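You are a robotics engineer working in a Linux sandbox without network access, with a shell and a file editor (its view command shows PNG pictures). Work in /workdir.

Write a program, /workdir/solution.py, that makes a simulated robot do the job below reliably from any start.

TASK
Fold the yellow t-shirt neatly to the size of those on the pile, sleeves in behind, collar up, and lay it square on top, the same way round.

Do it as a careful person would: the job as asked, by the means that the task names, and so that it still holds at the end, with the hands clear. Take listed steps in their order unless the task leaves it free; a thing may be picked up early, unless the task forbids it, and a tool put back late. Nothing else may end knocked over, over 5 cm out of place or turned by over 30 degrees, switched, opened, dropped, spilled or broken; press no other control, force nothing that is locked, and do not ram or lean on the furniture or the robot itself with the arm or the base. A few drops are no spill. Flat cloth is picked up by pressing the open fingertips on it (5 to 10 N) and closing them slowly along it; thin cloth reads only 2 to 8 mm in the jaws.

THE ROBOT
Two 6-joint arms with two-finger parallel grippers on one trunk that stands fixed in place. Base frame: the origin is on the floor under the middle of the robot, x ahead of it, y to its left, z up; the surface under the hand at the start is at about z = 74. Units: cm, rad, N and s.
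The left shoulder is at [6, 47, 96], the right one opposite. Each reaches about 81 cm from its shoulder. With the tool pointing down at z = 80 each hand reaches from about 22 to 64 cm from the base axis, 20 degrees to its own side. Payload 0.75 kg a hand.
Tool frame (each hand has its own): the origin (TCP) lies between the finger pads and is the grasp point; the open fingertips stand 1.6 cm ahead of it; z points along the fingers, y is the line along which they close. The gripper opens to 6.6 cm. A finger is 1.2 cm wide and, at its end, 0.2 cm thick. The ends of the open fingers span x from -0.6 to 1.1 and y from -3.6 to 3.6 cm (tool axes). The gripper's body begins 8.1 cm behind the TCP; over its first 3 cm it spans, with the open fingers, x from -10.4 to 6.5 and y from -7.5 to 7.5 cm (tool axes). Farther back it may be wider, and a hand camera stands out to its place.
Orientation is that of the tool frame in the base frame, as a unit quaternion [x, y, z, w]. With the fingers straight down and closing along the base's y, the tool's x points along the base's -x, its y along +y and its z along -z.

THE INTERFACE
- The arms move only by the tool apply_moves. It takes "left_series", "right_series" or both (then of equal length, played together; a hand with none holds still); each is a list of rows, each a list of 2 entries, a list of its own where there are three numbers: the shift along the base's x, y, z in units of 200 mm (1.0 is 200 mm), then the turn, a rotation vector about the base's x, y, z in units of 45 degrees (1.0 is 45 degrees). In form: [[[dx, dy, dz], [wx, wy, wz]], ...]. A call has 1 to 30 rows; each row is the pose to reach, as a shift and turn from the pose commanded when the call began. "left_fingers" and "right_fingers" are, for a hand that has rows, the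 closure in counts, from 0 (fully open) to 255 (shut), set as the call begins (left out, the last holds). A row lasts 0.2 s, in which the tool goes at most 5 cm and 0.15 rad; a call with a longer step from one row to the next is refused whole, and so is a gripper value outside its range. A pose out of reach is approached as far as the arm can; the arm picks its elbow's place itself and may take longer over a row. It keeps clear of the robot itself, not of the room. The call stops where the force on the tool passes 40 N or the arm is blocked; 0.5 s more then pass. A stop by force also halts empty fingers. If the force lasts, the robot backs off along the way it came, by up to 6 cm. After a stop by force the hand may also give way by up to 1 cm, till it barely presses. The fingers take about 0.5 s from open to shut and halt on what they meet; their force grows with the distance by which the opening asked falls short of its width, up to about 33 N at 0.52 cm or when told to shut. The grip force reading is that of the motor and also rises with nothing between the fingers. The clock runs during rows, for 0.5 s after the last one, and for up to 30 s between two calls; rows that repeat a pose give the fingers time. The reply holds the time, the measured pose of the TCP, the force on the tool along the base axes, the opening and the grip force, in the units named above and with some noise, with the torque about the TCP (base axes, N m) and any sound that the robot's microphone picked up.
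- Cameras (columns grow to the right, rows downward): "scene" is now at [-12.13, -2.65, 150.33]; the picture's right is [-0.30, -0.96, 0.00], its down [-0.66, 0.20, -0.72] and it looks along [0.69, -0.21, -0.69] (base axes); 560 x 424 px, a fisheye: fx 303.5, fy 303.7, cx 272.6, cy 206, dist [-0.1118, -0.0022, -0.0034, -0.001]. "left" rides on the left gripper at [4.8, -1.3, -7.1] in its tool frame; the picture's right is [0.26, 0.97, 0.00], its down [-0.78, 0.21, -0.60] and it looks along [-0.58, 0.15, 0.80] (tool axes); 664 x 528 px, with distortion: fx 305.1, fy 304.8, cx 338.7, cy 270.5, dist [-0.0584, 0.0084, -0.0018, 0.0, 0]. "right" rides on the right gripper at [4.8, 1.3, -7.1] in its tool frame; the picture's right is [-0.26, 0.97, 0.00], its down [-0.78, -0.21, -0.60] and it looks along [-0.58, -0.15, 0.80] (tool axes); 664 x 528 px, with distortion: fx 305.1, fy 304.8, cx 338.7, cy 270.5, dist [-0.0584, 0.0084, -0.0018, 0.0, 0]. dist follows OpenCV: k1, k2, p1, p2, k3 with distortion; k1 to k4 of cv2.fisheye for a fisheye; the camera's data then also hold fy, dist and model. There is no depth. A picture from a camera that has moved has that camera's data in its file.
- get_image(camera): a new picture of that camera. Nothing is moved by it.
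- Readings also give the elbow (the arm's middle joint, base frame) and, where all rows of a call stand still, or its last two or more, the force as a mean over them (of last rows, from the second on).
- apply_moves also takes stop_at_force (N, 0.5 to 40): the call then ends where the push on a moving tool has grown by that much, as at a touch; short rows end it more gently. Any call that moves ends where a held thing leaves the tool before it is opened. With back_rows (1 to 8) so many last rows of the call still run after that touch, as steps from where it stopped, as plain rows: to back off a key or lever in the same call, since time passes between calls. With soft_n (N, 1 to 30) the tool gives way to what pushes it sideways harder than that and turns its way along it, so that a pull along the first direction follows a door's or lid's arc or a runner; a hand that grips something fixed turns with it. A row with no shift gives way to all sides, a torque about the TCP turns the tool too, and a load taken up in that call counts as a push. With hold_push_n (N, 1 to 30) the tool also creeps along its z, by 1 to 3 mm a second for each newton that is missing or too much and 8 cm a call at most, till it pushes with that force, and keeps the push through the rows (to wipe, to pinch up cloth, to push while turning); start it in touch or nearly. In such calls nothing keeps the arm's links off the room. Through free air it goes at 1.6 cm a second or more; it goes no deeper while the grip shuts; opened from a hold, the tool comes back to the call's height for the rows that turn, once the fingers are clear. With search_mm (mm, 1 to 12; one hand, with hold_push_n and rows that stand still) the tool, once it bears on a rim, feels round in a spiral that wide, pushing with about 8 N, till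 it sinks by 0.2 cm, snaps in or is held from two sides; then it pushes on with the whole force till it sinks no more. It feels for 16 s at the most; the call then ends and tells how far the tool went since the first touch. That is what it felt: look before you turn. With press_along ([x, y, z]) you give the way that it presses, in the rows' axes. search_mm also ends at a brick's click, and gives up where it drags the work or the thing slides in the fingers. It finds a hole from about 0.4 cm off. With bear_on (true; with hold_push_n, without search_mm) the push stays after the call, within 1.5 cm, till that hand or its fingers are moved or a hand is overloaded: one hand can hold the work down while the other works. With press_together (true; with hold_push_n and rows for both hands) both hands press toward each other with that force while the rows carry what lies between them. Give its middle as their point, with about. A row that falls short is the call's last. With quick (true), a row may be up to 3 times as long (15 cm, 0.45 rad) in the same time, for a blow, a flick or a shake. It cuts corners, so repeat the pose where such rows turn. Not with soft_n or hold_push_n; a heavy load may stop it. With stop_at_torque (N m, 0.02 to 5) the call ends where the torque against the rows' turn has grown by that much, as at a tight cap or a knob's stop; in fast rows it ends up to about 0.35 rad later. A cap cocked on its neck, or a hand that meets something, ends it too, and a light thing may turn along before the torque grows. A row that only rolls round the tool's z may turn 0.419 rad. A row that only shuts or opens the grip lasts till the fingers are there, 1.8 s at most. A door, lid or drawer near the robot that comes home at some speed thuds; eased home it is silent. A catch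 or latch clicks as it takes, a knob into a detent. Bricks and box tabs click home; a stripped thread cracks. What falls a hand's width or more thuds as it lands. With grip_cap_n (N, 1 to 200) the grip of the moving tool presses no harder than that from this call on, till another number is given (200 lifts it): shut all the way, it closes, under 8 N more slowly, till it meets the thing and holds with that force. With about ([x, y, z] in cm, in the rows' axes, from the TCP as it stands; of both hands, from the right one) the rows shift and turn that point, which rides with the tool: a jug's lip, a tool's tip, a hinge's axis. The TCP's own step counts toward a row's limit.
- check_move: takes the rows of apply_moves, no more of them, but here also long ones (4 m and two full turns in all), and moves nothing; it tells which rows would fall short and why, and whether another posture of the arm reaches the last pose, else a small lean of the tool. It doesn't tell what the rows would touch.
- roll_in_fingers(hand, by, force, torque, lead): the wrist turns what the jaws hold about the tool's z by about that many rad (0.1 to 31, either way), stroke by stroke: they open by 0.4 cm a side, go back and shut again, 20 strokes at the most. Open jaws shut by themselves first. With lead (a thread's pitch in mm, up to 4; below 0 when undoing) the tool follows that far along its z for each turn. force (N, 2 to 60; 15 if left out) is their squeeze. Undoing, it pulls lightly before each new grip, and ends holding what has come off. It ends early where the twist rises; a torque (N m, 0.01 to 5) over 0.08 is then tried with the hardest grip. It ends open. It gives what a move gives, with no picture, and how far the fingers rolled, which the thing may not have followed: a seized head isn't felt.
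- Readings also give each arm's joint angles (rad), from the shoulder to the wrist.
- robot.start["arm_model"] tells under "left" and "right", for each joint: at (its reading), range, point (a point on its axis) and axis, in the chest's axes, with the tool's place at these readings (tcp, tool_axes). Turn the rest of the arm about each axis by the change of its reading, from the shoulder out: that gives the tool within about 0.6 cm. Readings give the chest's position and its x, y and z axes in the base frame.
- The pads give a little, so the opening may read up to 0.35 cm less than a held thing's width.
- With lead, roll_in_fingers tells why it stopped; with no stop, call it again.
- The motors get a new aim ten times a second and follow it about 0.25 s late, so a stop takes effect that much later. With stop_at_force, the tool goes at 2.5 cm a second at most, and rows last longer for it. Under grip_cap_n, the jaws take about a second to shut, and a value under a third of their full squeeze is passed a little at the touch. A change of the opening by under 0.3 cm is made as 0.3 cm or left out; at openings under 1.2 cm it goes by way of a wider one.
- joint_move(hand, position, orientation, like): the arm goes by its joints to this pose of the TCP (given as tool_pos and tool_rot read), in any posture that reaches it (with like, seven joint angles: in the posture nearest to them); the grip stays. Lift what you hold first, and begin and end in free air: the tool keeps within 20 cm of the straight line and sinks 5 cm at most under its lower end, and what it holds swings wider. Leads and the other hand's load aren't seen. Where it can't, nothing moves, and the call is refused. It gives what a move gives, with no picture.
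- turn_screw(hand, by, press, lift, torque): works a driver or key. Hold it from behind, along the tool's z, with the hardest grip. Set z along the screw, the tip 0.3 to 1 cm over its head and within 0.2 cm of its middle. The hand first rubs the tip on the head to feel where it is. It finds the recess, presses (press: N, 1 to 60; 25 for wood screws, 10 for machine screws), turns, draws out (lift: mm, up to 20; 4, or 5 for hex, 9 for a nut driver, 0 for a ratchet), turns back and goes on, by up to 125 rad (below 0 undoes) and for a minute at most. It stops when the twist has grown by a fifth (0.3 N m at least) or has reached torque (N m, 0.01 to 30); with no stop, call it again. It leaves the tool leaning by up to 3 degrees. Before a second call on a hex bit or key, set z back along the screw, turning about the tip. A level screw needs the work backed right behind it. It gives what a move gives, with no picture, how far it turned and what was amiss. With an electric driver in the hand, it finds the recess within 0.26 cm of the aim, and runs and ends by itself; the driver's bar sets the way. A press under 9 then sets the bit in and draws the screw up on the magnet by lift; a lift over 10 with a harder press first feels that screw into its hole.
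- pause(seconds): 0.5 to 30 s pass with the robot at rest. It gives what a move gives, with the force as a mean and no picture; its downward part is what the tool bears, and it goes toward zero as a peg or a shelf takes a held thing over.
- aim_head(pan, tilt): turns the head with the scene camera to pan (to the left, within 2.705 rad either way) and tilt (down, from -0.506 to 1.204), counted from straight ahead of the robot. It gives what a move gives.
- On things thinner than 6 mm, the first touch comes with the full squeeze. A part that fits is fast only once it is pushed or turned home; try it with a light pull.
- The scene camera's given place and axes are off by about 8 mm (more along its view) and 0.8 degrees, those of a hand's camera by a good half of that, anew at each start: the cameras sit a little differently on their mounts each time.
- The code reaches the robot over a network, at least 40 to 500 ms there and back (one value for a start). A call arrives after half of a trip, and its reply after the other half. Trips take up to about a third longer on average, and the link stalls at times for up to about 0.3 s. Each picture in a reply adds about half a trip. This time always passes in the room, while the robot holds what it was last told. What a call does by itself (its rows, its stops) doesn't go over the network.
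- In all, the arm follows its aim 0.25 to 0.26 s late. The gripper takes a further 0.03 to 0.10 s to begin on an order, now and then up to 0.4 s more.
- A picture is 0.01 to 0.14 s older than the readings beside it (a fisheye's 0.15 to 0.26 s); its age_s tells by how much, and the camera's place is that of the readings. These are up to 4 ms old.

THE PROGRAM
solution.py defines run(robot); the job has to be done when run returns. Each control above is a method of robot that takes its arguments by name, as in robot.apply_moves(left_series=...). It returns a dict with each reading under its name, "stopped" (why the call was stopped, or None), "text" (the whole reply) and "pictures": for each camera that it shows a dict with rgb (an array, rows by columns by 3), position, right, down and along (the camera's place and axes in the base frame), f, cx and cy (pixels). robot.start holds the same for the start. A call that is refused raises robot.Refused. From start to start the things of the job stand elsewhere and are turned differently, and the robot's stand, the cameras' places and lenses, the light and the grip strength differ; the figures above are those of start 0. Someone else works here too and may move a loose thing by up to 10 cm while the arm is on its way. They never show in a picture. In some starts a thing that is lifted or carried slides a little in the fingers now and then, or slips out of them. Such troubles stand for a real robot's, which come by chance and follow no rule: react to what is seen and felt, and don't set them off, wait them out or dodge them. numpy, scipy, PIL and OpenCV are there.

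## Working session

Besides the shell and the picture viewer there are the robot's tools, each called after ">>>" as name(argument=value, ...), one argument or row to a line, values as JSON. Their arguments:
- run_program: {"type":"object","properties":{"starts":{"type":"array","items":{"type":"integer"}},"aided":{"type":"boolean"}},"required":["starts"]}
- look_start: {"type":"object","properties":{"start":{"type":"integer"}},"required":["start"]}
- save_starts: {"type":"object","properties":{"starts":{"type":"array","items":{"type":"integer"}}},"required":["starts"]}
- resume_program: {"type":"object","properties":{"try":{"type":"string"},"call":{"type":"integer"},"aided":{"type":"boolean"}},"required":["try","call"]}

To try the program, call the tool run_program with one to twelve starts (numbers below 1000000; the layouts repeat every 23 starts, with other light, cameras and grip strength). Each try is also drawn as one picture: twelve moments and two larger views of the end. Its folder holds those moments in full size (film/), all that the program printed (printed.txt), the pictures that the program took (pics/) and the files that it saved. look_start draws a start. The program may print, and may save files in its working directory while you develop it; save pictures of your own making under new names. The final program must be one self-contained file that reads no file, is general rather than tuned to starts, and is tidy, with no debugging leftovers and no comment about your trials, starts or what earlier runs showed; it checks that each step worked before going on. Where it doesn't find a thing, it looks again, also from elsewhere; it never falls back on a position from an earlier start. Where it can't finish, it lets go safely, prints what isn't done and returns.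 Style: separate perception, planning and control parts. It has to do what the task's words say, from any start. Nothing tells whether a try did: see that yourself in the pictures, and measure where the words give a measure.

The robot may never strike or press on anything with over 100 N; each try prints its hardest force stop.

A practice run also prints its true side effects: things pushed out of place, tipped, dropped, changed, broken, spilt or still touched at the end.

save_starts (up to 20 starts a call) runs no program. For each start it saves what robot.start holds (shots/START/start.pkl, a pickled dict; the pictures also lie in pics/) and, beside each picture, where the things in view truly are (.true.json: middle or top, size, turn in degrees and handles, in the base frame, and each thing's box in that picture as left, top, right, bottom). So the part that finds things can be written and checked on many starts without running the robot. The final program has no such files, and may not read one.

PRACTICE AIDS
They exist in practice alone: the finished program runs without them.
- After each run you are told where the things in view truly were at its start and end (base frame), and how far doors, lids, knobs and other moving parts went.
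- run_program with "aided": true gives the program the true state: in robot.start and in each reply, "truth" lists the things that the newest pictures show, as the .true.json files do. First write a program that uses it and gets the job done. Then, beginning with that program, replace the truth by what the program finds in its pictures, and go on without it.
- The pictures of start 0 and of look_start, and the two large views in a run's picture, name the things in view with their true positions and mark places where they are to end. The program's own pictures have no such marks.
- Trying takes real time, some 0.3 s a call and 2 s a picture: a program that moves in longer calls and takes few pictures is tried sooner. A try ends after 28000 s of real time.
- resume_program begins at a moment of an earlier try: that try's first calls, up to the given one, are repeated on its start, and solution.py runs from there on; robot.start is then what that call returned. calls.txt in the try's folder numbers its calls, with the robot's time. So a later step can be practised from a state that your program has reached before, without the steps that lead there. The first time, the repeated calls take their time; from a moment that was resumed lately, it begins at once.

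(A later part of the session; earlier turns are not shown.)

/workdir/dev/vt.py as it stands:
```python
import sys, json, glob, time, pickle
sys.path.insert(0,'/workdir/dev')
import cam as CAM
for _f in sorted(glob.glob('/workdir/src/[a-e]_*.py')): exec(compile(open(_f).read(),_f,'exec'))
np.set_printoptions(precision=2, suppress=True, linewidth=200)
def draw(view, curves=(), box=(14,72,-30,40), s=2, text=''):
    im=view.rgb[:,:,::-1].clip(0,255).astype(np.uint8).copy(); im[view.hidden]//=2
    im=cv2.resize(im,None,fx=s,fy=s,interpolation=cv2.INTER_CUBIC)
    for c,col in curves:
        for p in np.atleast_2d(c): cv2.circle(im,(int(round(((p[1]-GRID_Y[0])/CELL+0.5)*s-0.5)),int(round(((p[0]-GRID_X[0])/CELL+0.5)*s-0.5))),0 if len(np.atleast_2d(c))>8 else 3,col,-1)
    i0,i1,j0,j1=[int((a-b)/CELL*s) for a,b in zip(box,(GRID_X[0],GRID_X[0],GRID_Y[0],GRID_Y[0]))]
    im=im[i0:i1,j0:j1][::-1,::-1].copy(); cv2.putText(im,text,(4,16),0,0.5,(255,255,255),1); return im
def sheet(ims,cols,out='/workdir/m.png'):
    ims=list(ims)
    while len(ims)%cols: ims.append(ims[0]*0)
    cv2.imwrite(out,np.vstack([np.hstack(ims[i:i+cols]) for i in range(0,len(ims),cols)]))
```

```bash
cd /workdir; cat src/d_control.py src/e_job.py
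```

```text
# ---------------------------------------------------------------- control

class Arm:
    """An arm's kinematics, its readings and what it was last told."""
    EASY_STRETCH, LONGEST_STRETCH = 57.5, 58.8
    FRICTION_LAG = np.radians([0.2, 1.0, 0.45, 0.3, 0.2, 0.15])

    def __init__(self, name, start):
        model, chest = start['arm_model'][name], np.array(start['chest position'])
        self.name = name
        self.joints = [i for i, axis in enumerate(model['axis']) if np.linalg.norm(axis) > 0.5]
        self.zero = np.array(model['at'])[self.joints]
        self.points = np.array(model['point'])[self.joints] + chest
        self.axes = np.array(model['axis'])[self.joints]
        self.axes /= np.linalg.norm(self.axes, axis=1)[:, None]
        self.tcp, self.tool_axes = np.array(model['tcp']) + chest, Rot.from_matrix(np.array(model['tool_axes']).T).as_matrix()
        self.shoulder, self.hand_length = self.points[1], np.linalg.norm(self.tcp - self.points[4])
        self.offsets, self.lag = np.zeros(6), np.zeros(6)
        self.read(start)
        self.settle(self.pose)

    def read(self, reply):
        self.reply = reply
        angles = np.array(reply[self.name + '_joint angles'])[self.joints]
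        tool = np.array(reply[self.name + '_tool_pos']), Rot.from_quat(reply[self.name + '_tool_rot'])
        self.pose = self.unwound(Pose.of_tool(*self.shifted(*tool, angles, self.offsets)))
        self.angles, self.width = angles + self.offsets, reply[self.name + '_gripper_width']

    def calibrate(self, offsets):
        """From now on take the joints to stand this far from their readings."""
        self.offsets = offsets
        self.read(self.reply)
        self.settle(self.pose)

    def wrist(self, pose):
        return pose.tcp - self.hand_length * pose.along - self.shoulder

    def stretch(self, pose):
        return np.linalg.norm(self.wrist(pose))

    def roll(self, pose):
        return wrap(pose.yaw - bearing(self.wrist(pose)))

    def unwound(self, pose):
        """The pose with its yaw counted so that the wrist passes none of its stops on the way to another."""
        return Pose(pose.p, bearing(self.wrist(pose)) + self.roll(pose), pose.lean)

    def within_reach(self, pose):
        """The pose, leant away from the shoulder as far as the arm's length asks."""
        straight = Pose(pose.p, pose.yaw, Pose.lean_towards(pose.p - self.shoulder))

        def excess(share):
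            return self.stretch(pose.toward(straight, share)) - self.LONGEST_STRETCH

        if excess(0) <= 0:
            return pose
        return straight if excess(1) >= 0 else pose.toward(straight, optimize.brentq(excess, 0, 1, xtol=0.003))

    def forward(self, angles):
        """The TCP, the tool's rotation and their Jacobian."""
        turned, shift, points, axes = np.eye(3), np.zeros(3), [], []
        for turn, axis, point in zip(Rot.from_rotvec(self.axes * (angles - self.zero)[:, None]).as_matrix(), self.axes, self.points):
            points.append(turned @ point + shift)
            axes.append(turned @ axis)
            shift, turned = shift + turned @ (point - turn @ point), turned @ turn
        tcp, axes = turned @ self.tcp + shift, np.array(axes)
        return tcp, Rot.from_matrix(turned @ self.tool_axes), np.vstack([np.cross(axes, tcp - np.array(points)).T, axes.T])

    def inverse(self, pose, angles):
        weight, wanted = np.array([1, 1, 1, 20, 20, 20.]), pose.rotation
        for _ in range(20):
            tcp, rotation, jacobian = self.forward(angles)
            error = np.r_[pose.tcp - tcp, (wanted * rotation.inv()).as_rotvec()] * weight
            if np.abs(error).max() < 0.01:
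                break
            jacobian = jacobian * weight[:, None]
            step = np.linalg.solve(jacobian.T @ jacobian + 0.3 * np.eye(6), jacobian.T @ error)
            angles = angles + step * min(1, 0.4 / np.abs(step).max())
        return angles

    def shifted(self, tcp, rotation, angles, change):
        """Where the tool gets by this change of the joints."""
        (p0, r0, _), (p1, r1, _) = self.forward(angles), self.forward(angles + change)
        return tcp + p1 - p0, r1 * r0.inv() * rotation

    def tip_shifts(self, pose):
        """The fingertips' shift for a radian of each joint."""
        jacobian = self.forward(self.inverse(pose, self.angles))[2]
        return jacobian[:3] + np.cross(jacobian[3:].T, TIP * pose.along).T

    def as_read(self, pose):
        return Pose.of_tool(*self.shifted(pose.tcp, pose.rotation, self.inverse(pose, self.angles), -self.offsets))

    def led(self, pose, angles):
        """The command under which the joints' offsets and friction leave the tool at the pose."""
        return self.shifted(pose.tcp, pose.rotation, angles, self.lag - self.offsets)

    def commands(self, path, pressing):
        angles, commands = self.inverse(self.goal, self.angles), [self.command]
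        for pose in path:
            before, angles = angles, self.inverse(pose, angles)
            if not pressing:
                change = angles - before
                self.lag = self.lag + (self.FRICTION_LAG * np.sign(change) - self.lag) * np.clip(np.abs(change) / np.radians(0.5), 0, 1)
            commands.append(self.led(pose, angles))
        return commands

    def settle(self, goal, pressing=False, stopped=False):
        """Take up where a call has left the arm, so that the next one makes up for its sag."""
        self.goal = goal
        if stopped:
            self.goal, self.lag = self.pose, np.zeros(6)
        elif pressing:
            sink = np.linalg.lstsq(self.forward(self.angles)[2], [0, 0, -0.5, 0, 0, 0], rcond=None)[0]
            self.lag = sink + self.FRICTION_LAG * np.clip(sink / np.radians(0.2), -1, 1)
            self.goal = Pose(self.pose.p, goal.yaw, goal.lean)
        self.command = self.led(self.pose, self.angles)


class Hands:
    """Moves and grips of both arms."""
    HELD = both(0.17)       # read in the jaws with any cloth at all
    TRAVEL_HEIGHT = 85

    def __init__(self, robot):
        self.robot = robot
        self.arms = {h: Arm(h, robot.start) for h in HANDS}

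    @staticmethod
    def pressing(force):
        return dict(hold_push_n=force, press_along=[0, 0, -1])

    def goals(self, hands=HANDS):
        return {h: self.arms[h].goal for h in hands}

    def play(self, paths, opening=None, **options):
        """Follow equally long paths, a row for each pose. Returns why that was cut short, or None."""
        pressing = 'hold_push_n' in options
        paths = {h: [self.arms[h].within_reach(pose) for pose in path] for h, path in paths.items()}
        commands = [self.arms[h].commands(path, pressing) for h, path in paths.items()]
        rows = []
        for before, after in zip(zip(*commands), list(zip(*commands))[1:]):
            steps = [(b[0] - a[0], (b[1] * a[1].inv()).as_rotvec()) for a, b in zip(before, after)]
            parts = 1 + int(max(max(np.linalg.norm(shift) / 4.95, np.linalg.norm(turn) / 0.148) for shift, turn in steps))
            rows += [[(p + shift * i / parts, Rot.from_rotvec(turn * i / parts) * r) for (p, r), (shift, turn) in zip(before, steps)]
                     for i in range(1, parts + 1)]
        if opening is not None:
            options.update({h + '_fingers': int(round(255 * (1 - opening / OPEN))) for h in paths})
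        stopped = None
        while rows and not stopped:
            count = self.rows_in_call(rows, [self.arms[h].command[1] for h in paths])
            for h, series in zip(paths, zip(*rows[:count])):
                p0, r0 = self.arms[h].command
                options[h + '_series'] = [[((p - p0) / 20).tolist(), ((r * r0.inv()).as_rotvec() / (np.pi / 4)).tolist()] for p, r in series]
                self.arms[h].command = series[-1]
            reply, rows = self.robot.apply_moves(**options), rows[count:]
            stopped = reply['stopped'] or next((f'{key}: {value}' for key, value in reply.items() if 'approached as far' in key), None)
        for h, arm in self.arms.items():
            arm.read(reply)
            if h in paths:
                arm.settle(paths[h][-1], pressing, stopped)
        return stopped

    @staticmethod
    def rows_in_call(rows, rotations):
        """As many as a call takes, short of half a turn."""
        for count, row in enumerate(rows[:30]):
            if any((r * r0.inv()).magnitude() > 2.9 for (_, r), r0 in zip(row, rotations)):
                return count
        return 30

    def follow(self, way, **options):
        """Go in straight lines by the way's poses, each with the length of a row; the hands arrive together."""
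        now = self.goals(way[0][0])
        paths = {h: [] for h in now}
        for poses, stride in way:
            poses = {h: self.arms[h].unwound(pose) for h, pose in poses.items()}
            count = 1 + int(max(max(np.linalg.norm(poses[h].tcp - now[h].tcp) / stride,
                                    np.hypot(poses[h].yaw - now[h].yaw, np.linalg.norm(poses[h].lean - now[h].lean)) / 7.7) for h in now))
            for h in now:
                paths[h] += [now[h].toward(poses[h], i / count) for i in range(1, count + 1)]
            now = poses
        return self.play(paths, **options)

    def stay(self, hands, rows, **options):
        return self.play({h: [self.arms[h].goal] * rows for h in hands}, **options)

    def near(self, poses, distance):
        return all(np.linalg.norm(self.arms[h].pose.p - pose.p) < distance for h, pose in poses.items())

    def thinner_than(self, thickness, share=1.0):
        """The hands that hold less cloth than this share of their thickness."""
        return [h for h, arm in self.arms.items() if arm.width < share * thickness[h]]

    def travel(self, poses, opening=None, then=()):
        """Go to the poses over whatever lies on the table; hands that are in each other's way go one at a time."""
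        way = [{h: pose.at(max(pose.p[2], self.TRAVEL_HEIGHT)) for h, pose in stage.items()} for stage in (self.goals(poses), poses)]
        stopped = self.follow([(stage, 4.5) for stage in way] + list(then or [(poses, 4.5)]), opening=opening)
        if stopped and len(poses) > 1 and not then:
            for h in (*poses, *poses):
                if not self.near({h: poses[h]}, 4):
                    stopped = self.travel({h: poses[h]})
        return stopped

    def hover(self, grips, opening):
        """Bring the open fingertips to just over the cloth; tells whether they got there."""
        near = {h: pose.moved(z=0.6 + 0.6 * np.linalg.norm(pose.along[:2])) for h, pose in grips.items()}
        self.travel(grips, opening, [({h: pose.moved(z=3.3) for h, pose in near.items()}, 4.5), (near, 2.2)])
        return self.near(near, 2)

    def spread(self, hands, opening):
        """Open the fingers along the cloth, which flattens what they had gathered, and lift them off it."""
        self.stay(hands, 3, opening=opening, grip_cap_n=200, **self.pressing(3))
        self.follow([({h: pose.moved(z=1.8) for h, pose in self.goals(hands).items()}, 1.5)])

    def pinch(self, grips, force):
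        """Press on the cloth and shut the fingers along it. Returns the grips at the height where that was."""
        self.play({h: [pose.at(self.arms[h].goal.p[2])] * 5 for h, pose in grips.items()}, **self.pressing(force))
        if self.stay(grips, 6, opening=0, grip_cap_n=30, **self.pressing(force)):
            self.stay(grips, 5, opening=0)
        return {h: pose.at(self.arms[h].pose.p[2]) for h, pose in grips.items()}

    def pick_up(self, fold, thickness):
        """Pinch the cloth and try the hold on the first stretch of the fold's way; a hand that misses a layer tries again a little further on.

        Returns that way, or None with the hands open and off the cloth.
        """
        grips, trying = dict(fold.grips), HANDS
        for harder in (0, 1.5, 3):
            grips.update(self.pinch({h: grips[h] for h in trying}, fold.force + harder))
            trying = self.thinner_than(thickness)
            if not trying:
                way = fold.way(grips)
                self.follow(way[:1])
                trying = self.thinner_than(thickness, 0.85)
                if not trying:
                    return way
                self.follow([({h: pose.moved(z=0.4) for h, pose in grips.items()}, 1.5)])
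            self.spread(trying, fold.opening + 0.4)
            grips.update({h: grips[h].moved(fold.further[h]) for h in trying})
            self.follow([({h: grips[h].moved(z=z) for h in trying}, 1.2) for z in (1.8, 0.6)])
        self.spread(HANDS, fold.opening)
        return None

    def carry(self, way):
        """Take the cloth on along the way, one stretch to a call, so that the arms' sag is made up for as it changes.

        Where it slips from a hand or the arms cannot go on, it is taken back. Tells whether it got to the end.
        """
        for done, (poses, stride) in enumerate(way[1:], 1):
            stopped = self.follow([(poses, stride)])
            if self.thinner_than(self.HELD, 0.6) or stopped and not self.near(poses, 4):
                self.follow(way[:done][::-1])
                return False
        return True

    def release(self, outward, opening):
        """Open a little, slide off the fold, each hand its way, and draw the fingers out lengthwise, so that they hook nothing."""
        self.stay(outward, 1, opening=opening)
        self.follow([({h: pose.moved(far * outward[h] - back * pose.along[:2], -back * pose.along[2]) for h, pose in self.goals(outward).items()}, stride)
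                     for far, back, stride in ((2.5, 0.5, 2.2), (3, 8, 4))])

    def shove(self, arm, stroke):
        """Feel for the table where the stroke begins, follow it just above, higher if the fingers rub, and draw back. Returns where they got to."""
        start = stroke[0]
        self.travel({arm.name: start}, OPEN, [({arm.name: start.moved(-unit(start.yaw), 5)}, 4.5), ({arm.name: start}, 2)])
        self.stay([arm.name], 5, **self.pressing(2))
        level = np.clip(arm.pose.p[2], TABLE - 0.5, TABLE + 0.6) + 0.5
        for pose in stroke:
            if self.follow([({arm.name: pose.at(level)}, 1.3)]):
                break
            if arm.reply[arm.name + '_ft_force'][2] > 6:
                level = max(level, arm.pose.p[2]) + 0.3
        reached = arm.pose
        self.follow([({arm.name: arm.goal.moved(-far * unit(arm.goal.yaw), z)}, 2.5) for far, z in ((1.5, 0.5), (2.5, 8))])
        return reached


# ---------------------------------------------------------------- the job

class Job:
    PUSHER = 'right'
    # The head's pan and tilt and the hands' place out of its view: as a rule, and for looking again.
    VANTAGES = (((0.0, 0.9), (38, 40, 102)), ((-0.35, 0.8), (30, 46, 108)), ((0.35, 0.8), (30, 46, 108)))

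    def __init__(self, robot):
        self.robot, self.hands = robot, Hands(robot)
        self.arms = self.hands.arms
        self.gaze, self.correction, self.heading = None, np.zeros(6), None
        self.pile, self.home, self.pile_outline, self.pile_level = None, None, outline_of(FOLDED), TABLE + 3.3

    def aim(self, gaze):
        if gaze != self.gaze:
            self.robot.aim_head(pan=gaze[0], tilt=gaze[1])
            self.gaze = gaze

    def camera(self):
        return Camera(self.robot.get_image(camera='scene')['pictures']['scene'], self.correction)

    def look(self, yaws, find):
        """What find makes of a picture with both hands out of the way, turned as they are needed next."""
        for gaze, place in self.VANTAGES:
            self.aim(gaze)
            self.hands.travel({h: Pose(np.multiply(place, (1, SIDE[h], 1)), yaw) for h, yaw in zip(HANDS, yaws)}, 5)
            try:
                return find(self.camera())
            except Trouble as trouble:
                reason = trouble
        raise reason

    def see_pile(self, camera):
        self.pile = find_pile(TopView(camera, self.pile_level), self.pile_outline, self.pile)
        return self.pile

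    def calibrate(self):
        """Find how the head's camera sits and how far the joints are off, from where it shows the fingertips."""
        upright = {h: arm.tip_shifts(Pose([40, SIDE[h] * 20, 82], 0)) for h, arm in self.arms.items()}
        sightings = []
        for gaze, _ in self.VANTAGES:
            self.aim(gaze)
            for poses in tour_for_calibration():
                self.hands.follow([(poses, 4.5), (poses, 4.5)], opening=0)
                camera = self.camera()
                for h, arm in self.arms.items():
                    pixel = find_fingertip(camera, arm.pose)
                    if pixel is not None:
                        sightings.append((h, camera.picture, arm.pose.p + arm.pose.rotation.apply([0.3, 0, -0.2]), arm.tip_shifts(arm.pose), pixel))
            if len(sightings) >= 5:
                break
        self.correction, offsets = fit_calibration(sightings, upright)
        for h, arm in self.arms.items():
            arm.calibrate(offsets[h])

    def fold(self, yaws, plan, lies_smooth=None):
        """Look, pinch where the plan says unless something has moved meanwhile, try the hold, carry and let go.

        Only in the last tries will a pinch do that has missed a layer.
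        """
        def survey(camera):
            view = TopView(camera)
            return view, plan(camera, view)

        for tries_left in range(6, 0, -1):
            view, fold = self.look(yaws, survey)
            if not self.hands.hover(fold.grips, fold.opening) or TopView(self.camera()).new_cloth(view) > 15:
                continue
            way = self.hands.pick_up(fold, fold.thickness if tries_left > 3 else Hands.HELD)
            if way:
                arrived, laying = self.hands.carry(way), way[-1 - fold.laying:]
                for _ in range(3):
                    if not arrived or not fold.laying or lies_smooth(TopView(self.camera()), fold.heading):
                        break
                    arrived = self.hands.carry(laying[::-1]) and self.hands.carry(laying)
                self.hands.release(fold.outward, fold.loosening)
                if arrived:
                    self.heading = fold.heading
                    return fold
        raise Trouble('the cloth could not be pinched up and held')

    def turn_over(self):
        def plan(camera, view):
            shirt = find_shirt(view, range(-180, 180, 6))
            inside = HALF_WIDTH - TurnOver.ASIDE
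            hem = {h: find_hem_corner(view, shirt, SIDE[h], inside, LENGTH).at(0, -SIDE[h] * inside) for h in HANDS}
            if min(point[0] for point in hem.values()) < DrawOut.HEM_AT - 0.6:
                return DrawOut(self.arms, shirt, hem)
            return TurnOver(self.arms, shirt, hem, self.see_pile(camera))

        if not any(isinstance(self.fold((-90, 90), plan, left_shoulder_is_smooth), TurnOver) for _ in range(4)):
            raise Trouble('the hem could not be drawn into reach')

    def fold_left_side(self):
        def plan(_, view):
            shirt = find_face_up(view, self.heading)
            collar = find_collar(view, shirt)
            hem = find_hem_corner(view, shirt, 1, HALF_WIDTH - CREASE_AT_HEM, FACE_UP_LENGTH)
            return FirstSide(self.arms, collar.moved(-shoulder_droop(view, collar, 1)), hem)

        self.fold((self.heading - 180, self.heading), plan)

    def fold_right_side(self):
        def plan(_, view):
            shirt = find_face_up(view, self.heading, (1,))
            check_folded_under(view, shirt, 1)
            collar = shirt.moved(0, shirt.local(find_collar(view, shirt).origin)[1])
            hem = find_hem_corner(view, shirt, -1, HALF_WIDTH - CREASE_AT_HEM, FACE_UP_LENGTH)
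            return SecondSide(self.arms, collar.moved(-shoulder_droop(view, collar, -1)), hem)

        self.fold((self.heading, self.heading + 150), plan)

    def fetch_pile(self):
        def survey(camera):
            view = TopView(camera, TABLE + 1)
            check_folded_under(view, find_strip(view, self.heading), -1)
            return self.see_pile(camera)

        self.home = self.look((self.heading, self.pile.heading + 90), survey)
        self.slide_pile(lambda pile: OntoPile.misplacement(self.arms, pile))

    def lay_on_pile(self):
        def plan(camera, _):
            return OntoPile(self.arms, find_strip(TopView(camera, TABLE + 1), self.heading), self.see_pile(camera))

        self.fold((self.heading, self.heading), plan)
        self.pile_level += 0.7
        self.pile_outline = self.look((self.heading, self.pile.heading - 90), lambda camera: outline_about(TopView(camera, self.pile_level), self.pile))

    def return_pile(self):
        if self.home is not None:
            self.slide_pile(lambda pile: np.abs(self.home.offset(pile)) / [1, 1, 4] - 1.6)

    def slide_pile(self, misplacement):
        """Push the pile, a stretch at a time, till it is misplaced no more. How the fingers sat on a side in one push serves the next."""
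        arm, sides = self.arms[self.PUSHER], {0: (10.2, 0), 90: (9.1, 0), 180: (9.8, 0), -90: (8.9, 0)}
        for count in range(8):
            if misplacement(self.pile).max() < 0.3 * max(0, count - 2):
                break
            push = plan_push(arm, self.pile, misplacement, sides)
            if push is None:
                break
            travel, before = push.length if push.length < 14 else min(18, 0.65 * push.length), self.pile
            fingers = self.hands.shove(arm, push.stroke(travel))
            self.pile = push.pile_after(travel)
            ahead = self.look((self.arms['left'].goal.yaw, arm.goal.yaw), self.see_pile).moved(turn=push.way)
            if np.linalg.norm(ahead.origin - before.origin) > 1.5:
                sides[push.way] = (np.clip(-ahead.local(fingers.p[:2])[0], 8.5, 11.5), np.clip(wrap(fingers.yaw - ahead.heading), -10, 10))
            else:
                sides[push.way] = (push.depth - 0.8, push.twist)
        if misplacement(self.pile).max() > 2:
            raise Trouble('the pile could not be pushed to its place')

    def inspect(self):
        pass

    def let_go(self):
        """Set down what the hands may still hold, and take them clear."""
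        holding = [h for h, arm in self.arms.items() if 0.1 < arm.width < 1.5]
        if holding:
            self.hands.follow([({h: pose.at(min(pose.p[2], TABLE + PILE_HEIGHT + 3)) for h, pose in self.hands.goals(holding).items()}, 2)])
            self.hands.release({h: np.zeros(2) for h in holding}, OPEN)
        self.hands.travel({h: Pose(np.multiply(self.VANTAGES[0][1], (1, SIDE[h], 1)), pose.yaw) for h, pose in self.hands.goals().items()}, 5)


def run(robot):
    job = Job(robot)

    def carry_out(*steps):
        """Do the steps in their order; where one fails, let go and tell what is left undone."""
        for i, (_, step) in enumerate(steps):
            try:
                step()
            except (Trouble, robot.Refused) as trouble:
                print(f'Not done: {", ".join(name for name, _ in steps[i:])} ({trouble}).')
                job.let_go()
                return False
        return True

    laid = carry_out(('finding the hands in the picture', job.calibrate), ('turning the shirt face up', job.turn_over),
                     ('folding its left side under', job.fold_left_side), ('folding its right side under', job.fold_right_side),
                     ('bringing the pile into reach', job.fetch_pile), ('laying the shirt on the pile', job.lay_on_pile))
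    carry_out(('sliding the pile back', job.return_pile))
    if laid:
        carry_out(('making the shirt lie neat and square', job.inspect))
```

```bash
cd /workdir/dev; cat tail.py; cat w12.py; cat mk2.py; cat cu.py; cat sv.py; cat t10.py; cat pw3.py; python t10.py 041; python pw3.py 041
```

```text
# ================= development only
import traceback
np.set_printoptions(precision=1, suppress=True, linewidth=200)
STATE = {'clock': 0, 'truth': None, 'pic': -1, 'calls': 0}
def log(*a):
    with open('log.txt', 'a') as f: print(f"[{STATE['clock']:.0f} c{STATE['calls']}]", *a, file=f)

class Proxy:
    def __init__(self, robot): self._r = robot; self.start = robot.start; self.Refused = robot.Refused
    def __getattr__(self, name):
        f = getattr(self._r, name)
        def call(**kw):
            r = f(**kw); STATE['calls'] += 1; STATE['clock'] = r.get('clock', STATE['clock'])
            if name == 'get_image' and r.get('truth'): STATE['truth'] = r['truth']
            return r
        return call

def true_things():
    t = STATE['truth'] or []
    shirt = [x for x in t if x['name'] == 'yellow t-shirt']
    slabs = sorted([x for x in t if x['name'] != 'yellow t-shirt' and 'shirt' in x['name']], key=lambda x: -x['centre'][2])
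    return (shirt[0] if shirt else None), slabs

def fs(f): return f'({f.origin[0]:.1f},{f.origin[1]:.1f},{f.heading:.0f})'
def wrapf(owner, name, after):
    f = owner[name] if isinstance(owner, dict) else getattr(owner, name)
    def g(*a, **k):
        r = f(*a, **k); after(r, *a, **k); return r
    if isinstance(owner, dict): owner[name] = g
    else: setattr(owner, name, g)

def state(hands):
    return ' | '.join(f"{h[0]} {a.pose.p} e{a.pose.p - a.goal.p} y{a.pose.yaw:.0f} l{np.hypot(*a.pose.lean):.0f} w{a.width}" for h, a in hands.arms.items())
def on_shirt(r, *a, **k):
    s, _ = true_things()
    log('shirt', fs(r), 'share %.2f' % STATE['share'], *(['neck err', r.moved(-0.7).local(s['neck'][:2]), 'top', s['top_z'], 'hem', r.local(np.array(s['own_corners'])[:2, :2]).ravel()] if s else []))
def on_pile(r, *a, **k):
    _, slabs = true_things()
    log('pile', fs(r), *[f"true {r.offset(Frame(s['centre'][:2], s['yaw'] + 90))}" for s in slabs])
G = globals()
wrapf(G, 'find_shirt', on_shirt); wrapf(G, 'find_pile', on_pile)
def on_collar(r, *a):
    s, _ = true_things(); log('collar', fs(r), *(['neck err', r.moved(-0.7).local(s['neck'][:2])] if s else []))
wrapf(G, 'find_collar', on_collar); wrapf(G, 'find_strip', on_collar)
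wrapf(G, 'find_hem_corner', lambda r, v, shirt, *a: log('corner', shirt.local(r.origin)))
wrapf(Hands, 'spread', lambda r, self, hands, *a: log('spread', hands))
wrapf(Hands, 'pick_up', lambda r, self, fold, t: log('picked', type(fold).__name__, bool(r), *[a.width for a in self.arms.values()]))
wrapf(TopView, 'fit', lambda r, *a: STATE.update(share=r[1]))
wrapf(Hands, 'shove', lambda r, self, arm, stroke: (log('shoved', r.p, round(r.yaw), 'aim', stroke[-1].p)))
wrapf(G, 'plan_push', lambda p, *a: log('push', p and f'way {p.way} len {p.length:.1f} drift {p.drift:.0f} turn {p.bend * p.length:.0f} aside {p.aside:.1f} side {np.array(a[-1][p.way])}'))
wrapf(Hands, 'play', lambda r, self, *a, **k: r and log('STOP', r.replace('out of reach, approached as far as the arm can', '')[:150], state(self)))
wrapf(Hands, 'pinch', lambda r, self, *a: log('pinch', state(self)))
wrapf(Hands, 'carry', lambda r, self, *a: log('laid', r, state(self)))
wrapf(TopView, 'new_cloth', lambda r, *a: r > 2 and log('new cloth', r))


def onplane(cam, uv, z):
    p = cam.picture; K = np.array([[p['f'], 0, p['cx']], [0, p['fy'], p['cy']], [0, 0, 1]])
    n = cv2.fisheye.undistortPoints(np.asarray(uv, float).reshape(-1, 1, 2), K, np.array(p['dist'], float)).reshape(-1, 2)
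    d = np.c_[n, np.ones(len(n))] @ cam.axes
    return cam.place + d * ((z - cam.place[2]) / d[:, 2:])

def truth_correction(pic, t):
    cam0 = Camera(pic); v = TopView(cam0); sp = np.array([.8, .8, .8, .014, .014, .014])
    c = np.array(t['own_corners'])[:, :2]; tf = Frame((c[0] + c[1]) / 2, bearing(c[1] - c[0]) - 90).moved(LENGTH)
    o = outline_of(PATTERN); o = o[v.sample(v.hidden, tf.at(*o.T)) < 0.5]; o = o[tf.at(*o.T)[:, 0] > 25]
    P = np.c_[tf.at(*o.T), np.full(len(o), 74.55)]
    res = lambda x: np.r_[v.sample(v.depth, onplane(cam0, Camera(pic, x * sp).pixel(P), v.z)[:, :2]) / 0.8, x]
    x = np.zeros(6)
    for f in (3, 0.7): x = least_squares(res, x, 0.05, loss='soft_l1', f_scale=f).x
    return x * sp

def on_calibrated(r, job):
    if USE_TRUTH:
        pic = job.look((-90, 90), lambda c: c).picture; s, _ = true_things()
        if s:
            x = truth_correction(pic, s); P = np.array([[30, 10, 74.5], [55, 10, 74.5], [37, -17, 74.5], [45, -45, 74.5]])
            d = onplane(Camera(pic, job.correction), Camera(pic, x).pixel(P), 74.5) - P
            log('calibration error', d[:, :2].ravel(), 'raw', (onplane(Camera(pic), Camera(pic, x).pixel(P), 74.5) - P)[:, :2].ravel())
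            np.save('corr_true.npy', x)
            
    np.save('corr.npy', job.correction)
wrapf(Job, 'calibrate', on_calibrated)
wrapf(G, 'fit_calibration', lambda r, s, u: log('calibrated', len(s), r[0] * [1, 1, 1, 57, 57, 57], *[np.degrees(o) for o in r[1].values()]))
def on_outline(r, view, frame):
    s, slabs = true_things(); log('outline', r.min(0), r.max(0))
    if s:
        top = Frame(slabs[0]['centre'][:2], slabs[0]['yaw'] + 90)
        log('packet neck', top.local(s['neck'][:2]), 'centre', top.local(s['centre'][:2]), 'corners', top.local(np.array(s['corners'])[:, :2]).ravel(), 'hem', top.local(np.array(s['own_corners'])[:2, :2]).ravel(), 'top', s['top_z'], 'pile moved', frame.offset(top))
wrapf(G, 'outline_about', on_outline)

def close_up(job, name='close'):
    hands, p = job.hands, job.pile
    hands.travel({'right': Pose(xyz(p.at(1.5), 106), p.heading, -20 * p.u)}, OPEN)
    hands.stay(['right'], 1)
    pic = job.robot.get_image(camera='right')['pictures']['right']; arm = hands.arms['right']; r = arm.reply
    import pickle
    pickle.dump(dict(pic=pic, read=(r['right_tool_pos'], r['right_tool_rot']), true=(arm.pose.tcp, arm.pose.rotation.as_quat()), things=true_things(), pile=(*p.origin, p.heading)), open(name + '.pkl', 'wb'))

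def packet(tag):
    s, slabs = true_things()
    if s and slabs:
        top = Frame(slabs[0]['centre'][:2], slabs[0]['yaw'] + 90)
        log(tag, 'neck', top.local(s['neck'][:2]), 'centre', top.local(s['centre'][:2]), 'corners', top.local(np.array(s['corners'])[:, :2]).ravel(), 'hem', top.local(np.array(s['own_corners'])[:2, :2]).ravel(), 'top', s['top_z'])
        return s, top
    return None, None

wrapf(G, 'shoulder_droop', lambda r, *a: log('droop', round(r, 2)))
wrapf(Job, '__init__', lambda r, self, robot: STATE.update(job=self))
plain_run = run
def run(robot):
    pan = robot.start['head pan, tilt']
    v = min(KEYS, key=lambda e: abs(e[0] - pan[0]) + abs(e[1] - pan[1]))[2]
    G.update(variant(v)); log('variant', v, variant(v))
    try:
        plain_run(Proxy(robot)); job = STATE['job']
        job.look((-60, job.arms['right'].goal.yaw), job.see_pile); packet('END')
        close_up(job)
    except Exception:
        log('Traceback', traceback.format_exc()[-200:] if 'Trouble' in traceback.format_exc() else traceback.format_exc()[-700:])
USE_TRUTH = False
def variant(v):
    OntoPile.ASIDE, OntoPile.LEAN = ((3.0, 42), (2.2, 45))[v % 2]
    return dict(V=v)
#---
plain_shove = Hands.shove
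def shove(self, arm, stroke):
    STATE['pushing'] = []; r = plain_shove(self, arm, stroke); log('forces', *STATE.pop('pushing')); return r
Hands.shove = shove
wrapf(Hands, 'play', lambda r, self, *a, **k: 'pushing' in STATE and STATE['pushing'].append(f"{self.arms['right'].pose.p[2]:.1f}:{self.arms['right'].reply['right_ft_force'][2]:.0f}"))
wrapf(Job, 'lay_on_pile', lambda r, job: close_up(job, 'before'))
"""mk2.py variant.py start... : builds solution.py from src + development tail"""
import sys, pickle, glob
tab=[(*pickle.load(open(f'/workdir/shots/{s}/start.pkl','rb'))['head pan, tilt'],i) for i,s in enumerate(sys.argv[2:])]
src=''.join(open(f).read() for f in sorted(glob.glob('/workdir/src/[a-e]_*.py')))
open('/workdir/solution.py','w').write(src+open('/workdir/dev/tail.py').read()+f'\nKEYS={tab}\n'+open(sys.argv[1]).read())
print(len({t[:2] for t in tab}),'distinct keys')
"""cu.py run : rectified hand-camera close-ups with the true top slab's outline"""
from vt import *
import os
def pinhole(pic,place,axes,P):
    x,y,z=np.moveaxis((P-place)@axes.T,-1,0); x,y=x/z,y/z
    k1,k2,p1,p2,k3=pic['dist']; r2=x*x+y*y; g=1+k1*r2+k2*r2**2+k3*r2**3
    xd=x*g+2*p1*x*y+p2*(r2+2*x*x); yd=y*g+p1*(r2+2*y*y)+2*p2*x*y
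    return np.stack([pic['f']*xd+pic['cx'],pic['fy']*yd+pic['cy']],-1)
def closeup(d,z=79.6,S=8,R=15,name='close'):
    c=pickle.load(open(d+f'/{name}.pkl','rb')); pic=c['pic']
    p0,r0=np.array(c['read'][0]),Rot.from_quat(c['read'][1]); p1,r1=np.array(c['true'][0]),Rot.from_quat(c['true'][1])
    dr=r1*r0.inv(); place=p1+dr.apply(np.array(pic['position'])-p0); axes=dr.apply([pic[k] for k in('right','down','along')])
    s,slabs=c['things']
    top=Frame(slabs[0]['centre'][:2],slabs[0]['yaw']+90) if slabs else Frame(c['pile'][:2],c['pile'][2])
    u,v=np.meshgrid(np.arange(R,-R,-1/S),np.arange(R,-R,-1/S),indexing='ij')
    P=np.dstack([top.at(u,v),np.full(u.shape,z)])
    px=pinhole(pic,place,axes,P).astype(np.float32)
    im=cv2.remap(pic['rgb'][:,:,::-1].copy(),px[...,0],px[...,1],cv2.INTER_LINEAR)
    im=np.clip(im*(200/np.percentile(im.max(-1),98)),0,255).astype(np.uint8)
    f=lambda q:(int((R-q[1])*S),int((R-q[0])*S))
    cv2.rectangle(im,f((9.95,9)),f((-9.95,-9)),(255,255,255),1)
    cv2.rectangle(im,f((11.45,10.5)),f((-11.45,-10.5)),(0,0,255),1)
    if s:
        for q in top.local(np.array(s['corners'])[:,:2]): cv2.circle(im,f(q),3,(255,0,0),-1)
        for q in top.local(np.array(s['own_corners'])[:,:2]): cv2.circle(im,f(q),3,(0,255,0),-1)
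        cv2.circle(im,f(top.local(s['neck'][:2])),3,(255,0,255),-1)
    cv2.putText(im,d.split('start')[1],(4,16),0,0.6,(255,255,255),1)
    return im
if __name__=='__main__':
    ds=sorted(glob.glob(f'/workdir/runs/{sys.argv[1]}_start*'),key=lambda d:int(d.split('start')[1]))
    sheet([closeup(d,name=n) for d in ds for n in (sys.argv[2:] or ['close']) if os.path.exists(d+f'/{n}.pkl')],6)
"""sv.py run cols stage... : views (in the shirt's frame) at the first look that plans a stage: 1 first side, 2 second side, 3 half fold, 4 packet"""
from st import *
def looks(d):
    """stage -> list of (call, frame)"""
    L=stage_pics(d); out={}; laid=0; flipped=None
    for c,kind,l in L:
        if kind=='laid': laid+=1
        if kind=='collar' and flipped is None: flipped=laid
        m=re.search(r'\((-?[\d.]+),(-?[\d.]+),(-?\d+)\)',l)
        if flipped is not None and m and kind in('collar','shirt','pile'):
            st=laid-flipped+1; f=Frame((float(m[1]),float(m[2])),float(m[3]))
            if (st,kind) in((1,'collar'),(2,'shirt'),(3,'collar')): out.setdefault(st,[]).append((c,f))
            if kind=='pile': pile=f
        if kind=='outline': out[4]=[(c,pile)]
    return out
def framed(view,f,box,S=7,text='',lines=()):
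    u,v=np.meshgrid(np.arange(box[1],box[0],-1/S),np.arange(box[3],box[2],-1/S),indexing='ij')
    im=view.camera.colours(view.camera.pixel(np.dstack([f.at(u,v),np.full(u.shape,view.z)])))[:,:,::-1]
    im=np.clip(im*(215/np.percentile(im.max(-1),98)),0,255).astype(np.uint8).copy()
    for q in lines: cv2.circle(im,(int((box[3]-q[1])*S),int((box[1]-q[0])*S)),0,(255,255,255),-1)
    cv2.putText(im,text,(4,16),0,0.5,(255,255,255),1); return im
FB={1:(-43,4,-26,26),2:(-43,4,-26,14),3:(-43,4,-14,14),4:(-15,15,-15,15)}
if __name__=='__main__':
    run,cols=sys.argv[1],int(sys.argv[2]); k=int(sys.argv[3]); S=float(sys.argv[4]) if len(sys.argv)>4 else 7; ims=[]
    for r in run.split(','):
      for d in dirs(r):
        lk=looks(d).get(k)
        if not lk: continue
        c,f=lk[0]; view=view_of(d,pic_at(d,c),TABLE+{1:.4,2:.6,3:1,4:5}[k])
        lines=[(u,s*9) for u in np.arange(-40,3) for s in(1,-1)] if k<4 else [(u,s*9) for u in np.arange(-10,11) for s in(1,-1)]+[(s*9.95,v) for v in np.arange(-9,10) for s in(1,-1)]
        ims.append(framed(view,f,FB[k],S,d.split('start')[1],lines))
        if k==3:
            us=(-3,-6,-10,-15,-20,-25,-30,-35)
            print(d.split('start')[1].rjust(4),*[np.array([view.edge(f.at(u+np.array([-.3,0,.3])),s*f.v) for u in us]).round(1) for s in(1,-1)],'len',round(view.edge(f.at(-20,np.linspace(-3,3,5)),-f.u)+20,1))
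    sheet(ims,cols)
from sv import *
num=lambda s:np.array(list(map(float,s.split())))
for r in sys.argv[1:]:
  R=[]
  for d in dirs(r):
    try:
        L=stage_pics(d); lk=looks(d); V=int([l for c,k,l in L if k=='variant'][0].split()[3])
        c,f=lk[3][-1]; v3=view_of(d,pic_at(d,c),TABLE+1)
        W=[sum(v3.edge(f.at(u+np.linspace(-1,1,5)),k*f.v) for k in(1,-1)) for u in(-5,-18.5,-34)]
        sn=num(re.search(r'neck err \[(.*?)\]',[l for cc,k,l in L if k=='collar'][-1])[1])[1]
        pk=[l for cc,k,l in L if k in('before','packet')][0]; g=lambda k:num(re.search(k+r' \[(.*?)\]',pk)[1])
        C=g('corners').reshape(4,2); far=np.sort(C[C[:,0]>0][:,1]); near=np.sort(C[C[:,0]<0][:,1])
        R.append((V,int(d.split('start')[1]),*W,np.diff(far)[0],np.diff(near)[0],far.mean(),near.mean(),sn,g('neck')[1],g('neck')[1]-near.mean()-sn,g('neck')[0],C[:,0].min(),*g('hem')[1::2],float(pk.split()[-1])))
    except Exception as e: print(d[-11:],type(e).__name__)
  R=np.array(sorted(R,key=lambda r:(r[0]%2,r[0])))
  print('  V start  Wtop Wmid Whem  far near farc nearc stripn neck skew necku nearu hemL hemR top')
  for x in R: print('%3d %3d '%tuple(x[:2])+' '.join('%5.1f'%y for y in x[2:]))
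  for m in(0,1): print('mean',m,' ',' '.join('%5.1f'%y for y in R[R[:,0]%2==m][:,2:].mean(0)))
import re,glob,sys
for r in sys.argv[1:]:
  for d in sorted(glob.glob(f'/workdir/runs/{r}_start*'),key=lambda d:int(d.split('start')[1])):
    out=[];cur=[]
    for l in open(d+'/log.txt'):
        if '] pinch' in l: cur.append('/'.join(x.lstrip('0') or '0' for x in re.findall(r' w(\S+)',l)))
        if '] picked' in l:
            t=l.split(); out.append(t[3][0]+':'+','.join(cur)+('' if t[4]=='True' else 'X')); cur=[]
    print(d[-11:].replace('_start',' ').lstrip('/ns'),' '.join(out))
41_start299 ValueError
41_start301 ValueError
41_start303 ValueError
41_start305 ValueError
41_start307 ValueError
41_start308 ValueError
41_start310 ValueError
41_start312 ValueError
41_start316 ValueError
41_start318 ValueError
41_start319 ValueError
41_start321 ValueError
  V start  Wtop Wmid Whem  far near farc nearc stripn neck skew necku nearu hemL hemR top
41 299 T:.22/.22 F:.52/.56 S:.5/.29 O:.57/.48
41 301 T:.3/.25 F:.6/.53 S:.51/.46 O:.69/.76
41 303 T:.3/.25 F:.44/.48 S:.44/.41 O:.6/.78
41 305 T:.34/.26 F:.34/.52 S:.6/.55 O:.6/.73
41 307 T:.23/.21 F:.4/.42 S:.49/.53 O:.49/.42,.49/.34,.49/.34X O:.58/.43,.58/.45
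41 308 T:.24/.3 F:.54/.39 S:.48/.51 O:.87/.45
41 310 D:.81/.86 T:.21/.23 F:.45/.43 S:.35/.65 O:.85/.88
41 312 D:.51/.44 T:.22/.24 F:.4/.66 S:.35/.62 O:.51/.77
41 316 D:.81/.81 T:.18/.31 F:.47/.42 S:.47/.49 O:.68/.6
41 318 T:.23/.27 F:.62/.7 S:.55/.43 O:.59/.62
41 319 T:.3/.23 F:.55/.42 S:.4/.42 O:.78/.75
41 321 T:.22/.31 F:.56/.45 S:.45/.45 O:.62/.5Traceback (most recent call last):
  File "/workdir/dev/t10.py", line 18, in <module>
    for m in(0,1): print('mean',m,' ',' '.join('%5.1f'%y for y in R[R[:,0]%2==m][:,2:].mean(0)))
                                                                    ~^^^^^
IndexError: too many indices for array: array is 1-dimensional, but 2 were indexed
```

```bash
cd /workdir/dev; python cu.py 041 before close; ls ../runs | tail -14; ls ../runs/041_start307
```

```text
040_start8
040_start9
041_start299
041_start301
041_start303
041_start305
041_start307
041_start308
041_start310
041_start312
041_start316
041_start318
041_start319
041_start321
before.pkl
calls.txt
close.pkl
corr.npy
film
film.png
log.txt
pics
printed.txt
solution.py
```

View /workdir/m.png

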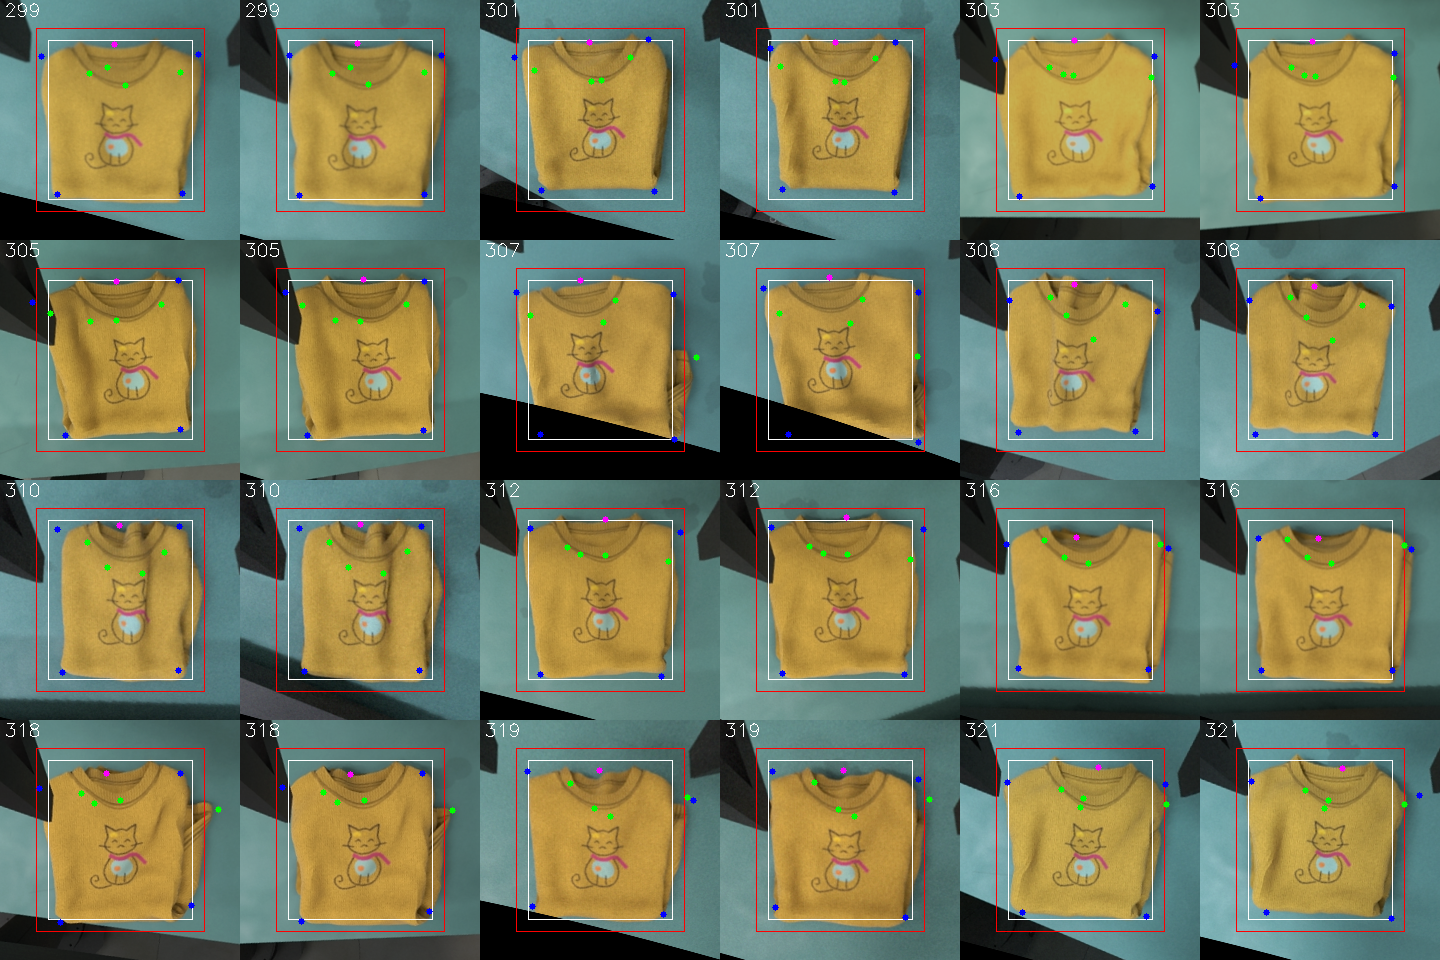

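```bash
cd /workdir; for s in 299 301 303 305 307 308 310 312 316 318 319 321; do echo == $s; grep -E "variant|packet|END" runs/041_start$s/log.txt | cut -c1-260; done
```

```text
== 299
[0 c0] variant 4 {'V': 4}
[230 c107] packet neck [9.4 0.7] centre [-0.7  0.1] corners [ 7.9  9.8 -9.3  7.8 -9.1 -7.8  8.2 -9.9] hem [ 5.8  3.8  5.9 -7.6] top 82.3 pile moved [-0.1 -0.4 -0.6]
[279 c134] END neck [9.5 0.3] centre [-0.7 -0.2] corners [  8.1   8.9  -9.5   7.6  -9.3  -8.    8.1 -10.2] hem [ 5.9  3.5  6.  -8. ] top 82.2
== 301
[0 c0] variant 9 {'V': 9}
[158 c87] packet neck [9.7 1.3] centre [-0.2  0.9] corners [ 7.8 10.7 -8.8  7.3 -8.9 -6.8 10.1 -6.1] hem [ 6.2  8.1  7.8 -3.8] top 82.0 pile moved [ 0.1 -0.1 -1.2]
[215 c120] END neck [9.7 0.6] centre [-0.2  0.4] corners [ 9.   8.6 -8.7  7.2 -9.1 -6.8  9.7 -7. ] hem [ 6.6  7.4  7.7 -4.4] top 82.0
== 303
[0 c0] variant 10 {'V': 10}
[184 c98] packet neck [9.9 0.7] centre [-0.7  0.1] corners [ 7.6 10.6 -9.6  7.6 -8.3 -9.1  7.9 -9.3] hem [ 6.6  3.8  5.3 -9. ] top 82.1 pile moved [ 0.4 -0.2 -0.2]
[224 c123] END neck [9.8 0.9] centre [-0.8 -0.1] corners [ 6.8 10.7 -9.8  7.4 -8.4 -9.3  8.3 -9.3] hem [ 6.6  3.6  5.4 -9.2] top 81.9
== 305
[0 c0] variant 9 {'V': 9}
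[155 c88] packet neck [9.8 0.4] centre [-0.3  0.4] corners [ 7.2 10.9 -9.5  6.8 -8.7 -7.6 10.  -7.3] hem [ 5.9  8.7  7.  -5.2] top 82.8 pile moved [ 0.2  0.  -0.8]
[178 c104] END neck [10.1 -0.4] centre [-0.2 -0. ] corners [-9.4  6.6 -8.8 -7.9  9.8 -8.   8.4  9.4] hem [ 6.8  7.2  7.  -5.8] top 82.3
== 307
[0 c0] variant 8 {'V': 8}
[277 c147] packet neck [9.9 2.4] centre [-1. -0.] corners [  8.5  10.4  -9.3   7.4 -10.   -9.3   8.2  -9.2] hem [  5.5   8.7   0.3 -12.1] top 82.1 pile moved [ 0.  -0.1 -0.9]
[344 c184] END neck [10.3  1.4] centre [-0.9 -0.7] corners [  9.    9.6  -9.3   6.5 -10.4  -9.8   8.5  -9.8] hem [ 5.9  7.6  0.5 -9.7] top 82.2
== 308
[0 c0] variant 4 {'V': 4}
[217 c119] packet neck [9.4 0.7] centre [-0.7  0.2] corners [ 7.5  8.8 -9.1  7.7 -8.9 -7.   6.1 -9.7] hem [ 7.8  3.7  7.  -5.7] top 82.2 pile moved [-0.  -0.3  0.3]
[289 c167] END neck [9.2 0.7] centre [-0.8  0.2] corners [-9.3  8.1 -9.4 -6.9  6.7 -8.9  7.4  8.8] hem [ 7.8  3.7  6.8 -5.3] top 82.0
== 310
[0 c0] variant 7 {'V': 7}
[252 c143] packet neck [9.3 0.1] centre [-0.6 -0.2] corners [ 8.8  7.8 -9.   7.1 -8.8 -7.3  9.2 -7.4] hem [ 7.1  4.   5.9 -5.6] top 82.0 pile moved [ 0.1  0.1 -1.4]
[296 c171] END neck [ 9.5 -0.1] centre [-0.5 -0.5] corners [ 8.9  7.5 -8.9  7.  -8.8 -7.4  9.2 -7.7] hem [ 7.2  3.8  6.  -5.9] top 82.0
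== 312
[0 c0] variant 0 {'V': 0}
[173 c97] packet neck [10.1 -0.7] centre [-0.6 -0.4] corners [  8.9   8.7  -9.3   7.5  -9.5  -7.7   8.4 -10.1] hem [ 6.6  4.1  4.8 -8.6] top 82.3 pile moved [ 0.5  0.1 -0.3]
[198 c113] END neck [10.3 -0.9] centre [-0.4 -0.7] corners [ -9.2   7.2  -9.3  -8.1   8.8 -10.4   9.    8.5] hem [ 6.7  3.8  5.  -8.8] top 82.2
== 316
[0 c0] variant 2 {'V': 2}
[193 c98] packet neck [7.8 0.5] centre [-0.6 -0.6] corners [  6.9   9.2  -8.5   7.7  -8.7  -8.5   6.4 -11. ] hem [  7.5   4.4   6.9 -10. ] top 81.8 pile moved [0.1 0.2 0.3]
[221 c114] END neck [7.7 0.1] centre [-0.7 -1.1] corners [ -8.8   7.3  -8.8  -9.    6.3 -11.4   7.7   7.7] hem [  7.5   4.    6.9 -10.5] top 81.6
== 318
[0 c0] variant 4 {'V': 4}
[186 c107] packet neck [8.3 1.6] centre [-1.3 -0.1] corners [  6.5  10.1 -10.3   7.4  -8.2  -9.    8.4  -7.5] hem [  5.8   4.8   3.8 -12.4] top 82.8 pile moved [ 0.2 -0.3 -1. ]
[222 c132] END neck [8.2 1.2] centre [-1.4 -0.3] corners [  6.5   9.7 -10.1   7.3  -8.9  -8.7   8.4  -7.8] hem [  6.    4.5   3.7 -11.6] top 82.6
== 319
[0 c0] variant 4 {'V': 4}
[221 c108] packet neck [8.6 0.1] centre [-0.7 -0.3] corners [  8.6   9.1  -8.3   8.4  -9.3  -7.9   5.  -11.7] hem [  7.1   3.7   5.3 -11. ] top 82.2 pile moved [ 0.1 -0.2 -0.8]
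[267 c135] END neck [ 8.7 -0.5] centre [-0.7 -0.7] corners [ 8.6  8.5 -8.4  8.1 -9.6 -8.2  7.6 -9.8] hem [  7.2   3.1   5.  -11.2] top 82.0
== 321
[0 c0] variant 5 {'V': 5}
[201 c99] packet neck [ 9.1 -2.3] centre [-1.3 -1.2] corners [  7.2   9.   -9.    7.2  -9.5  -8.3   7.  -10.7] hem [  6.3   2.3   4.4 -10.8] top 82.8 pile moved [-0.2 -0.1 -0.1]
[248 c126] END neck [ 9.  -2.8] centre [-1.3 -1.7] corners [  7.3   8.5  -9.1   6.7  -9.8  -9.    5.6 -12.5] hem [  6.2   1.9   4.4 -10.6] top 82.6
```

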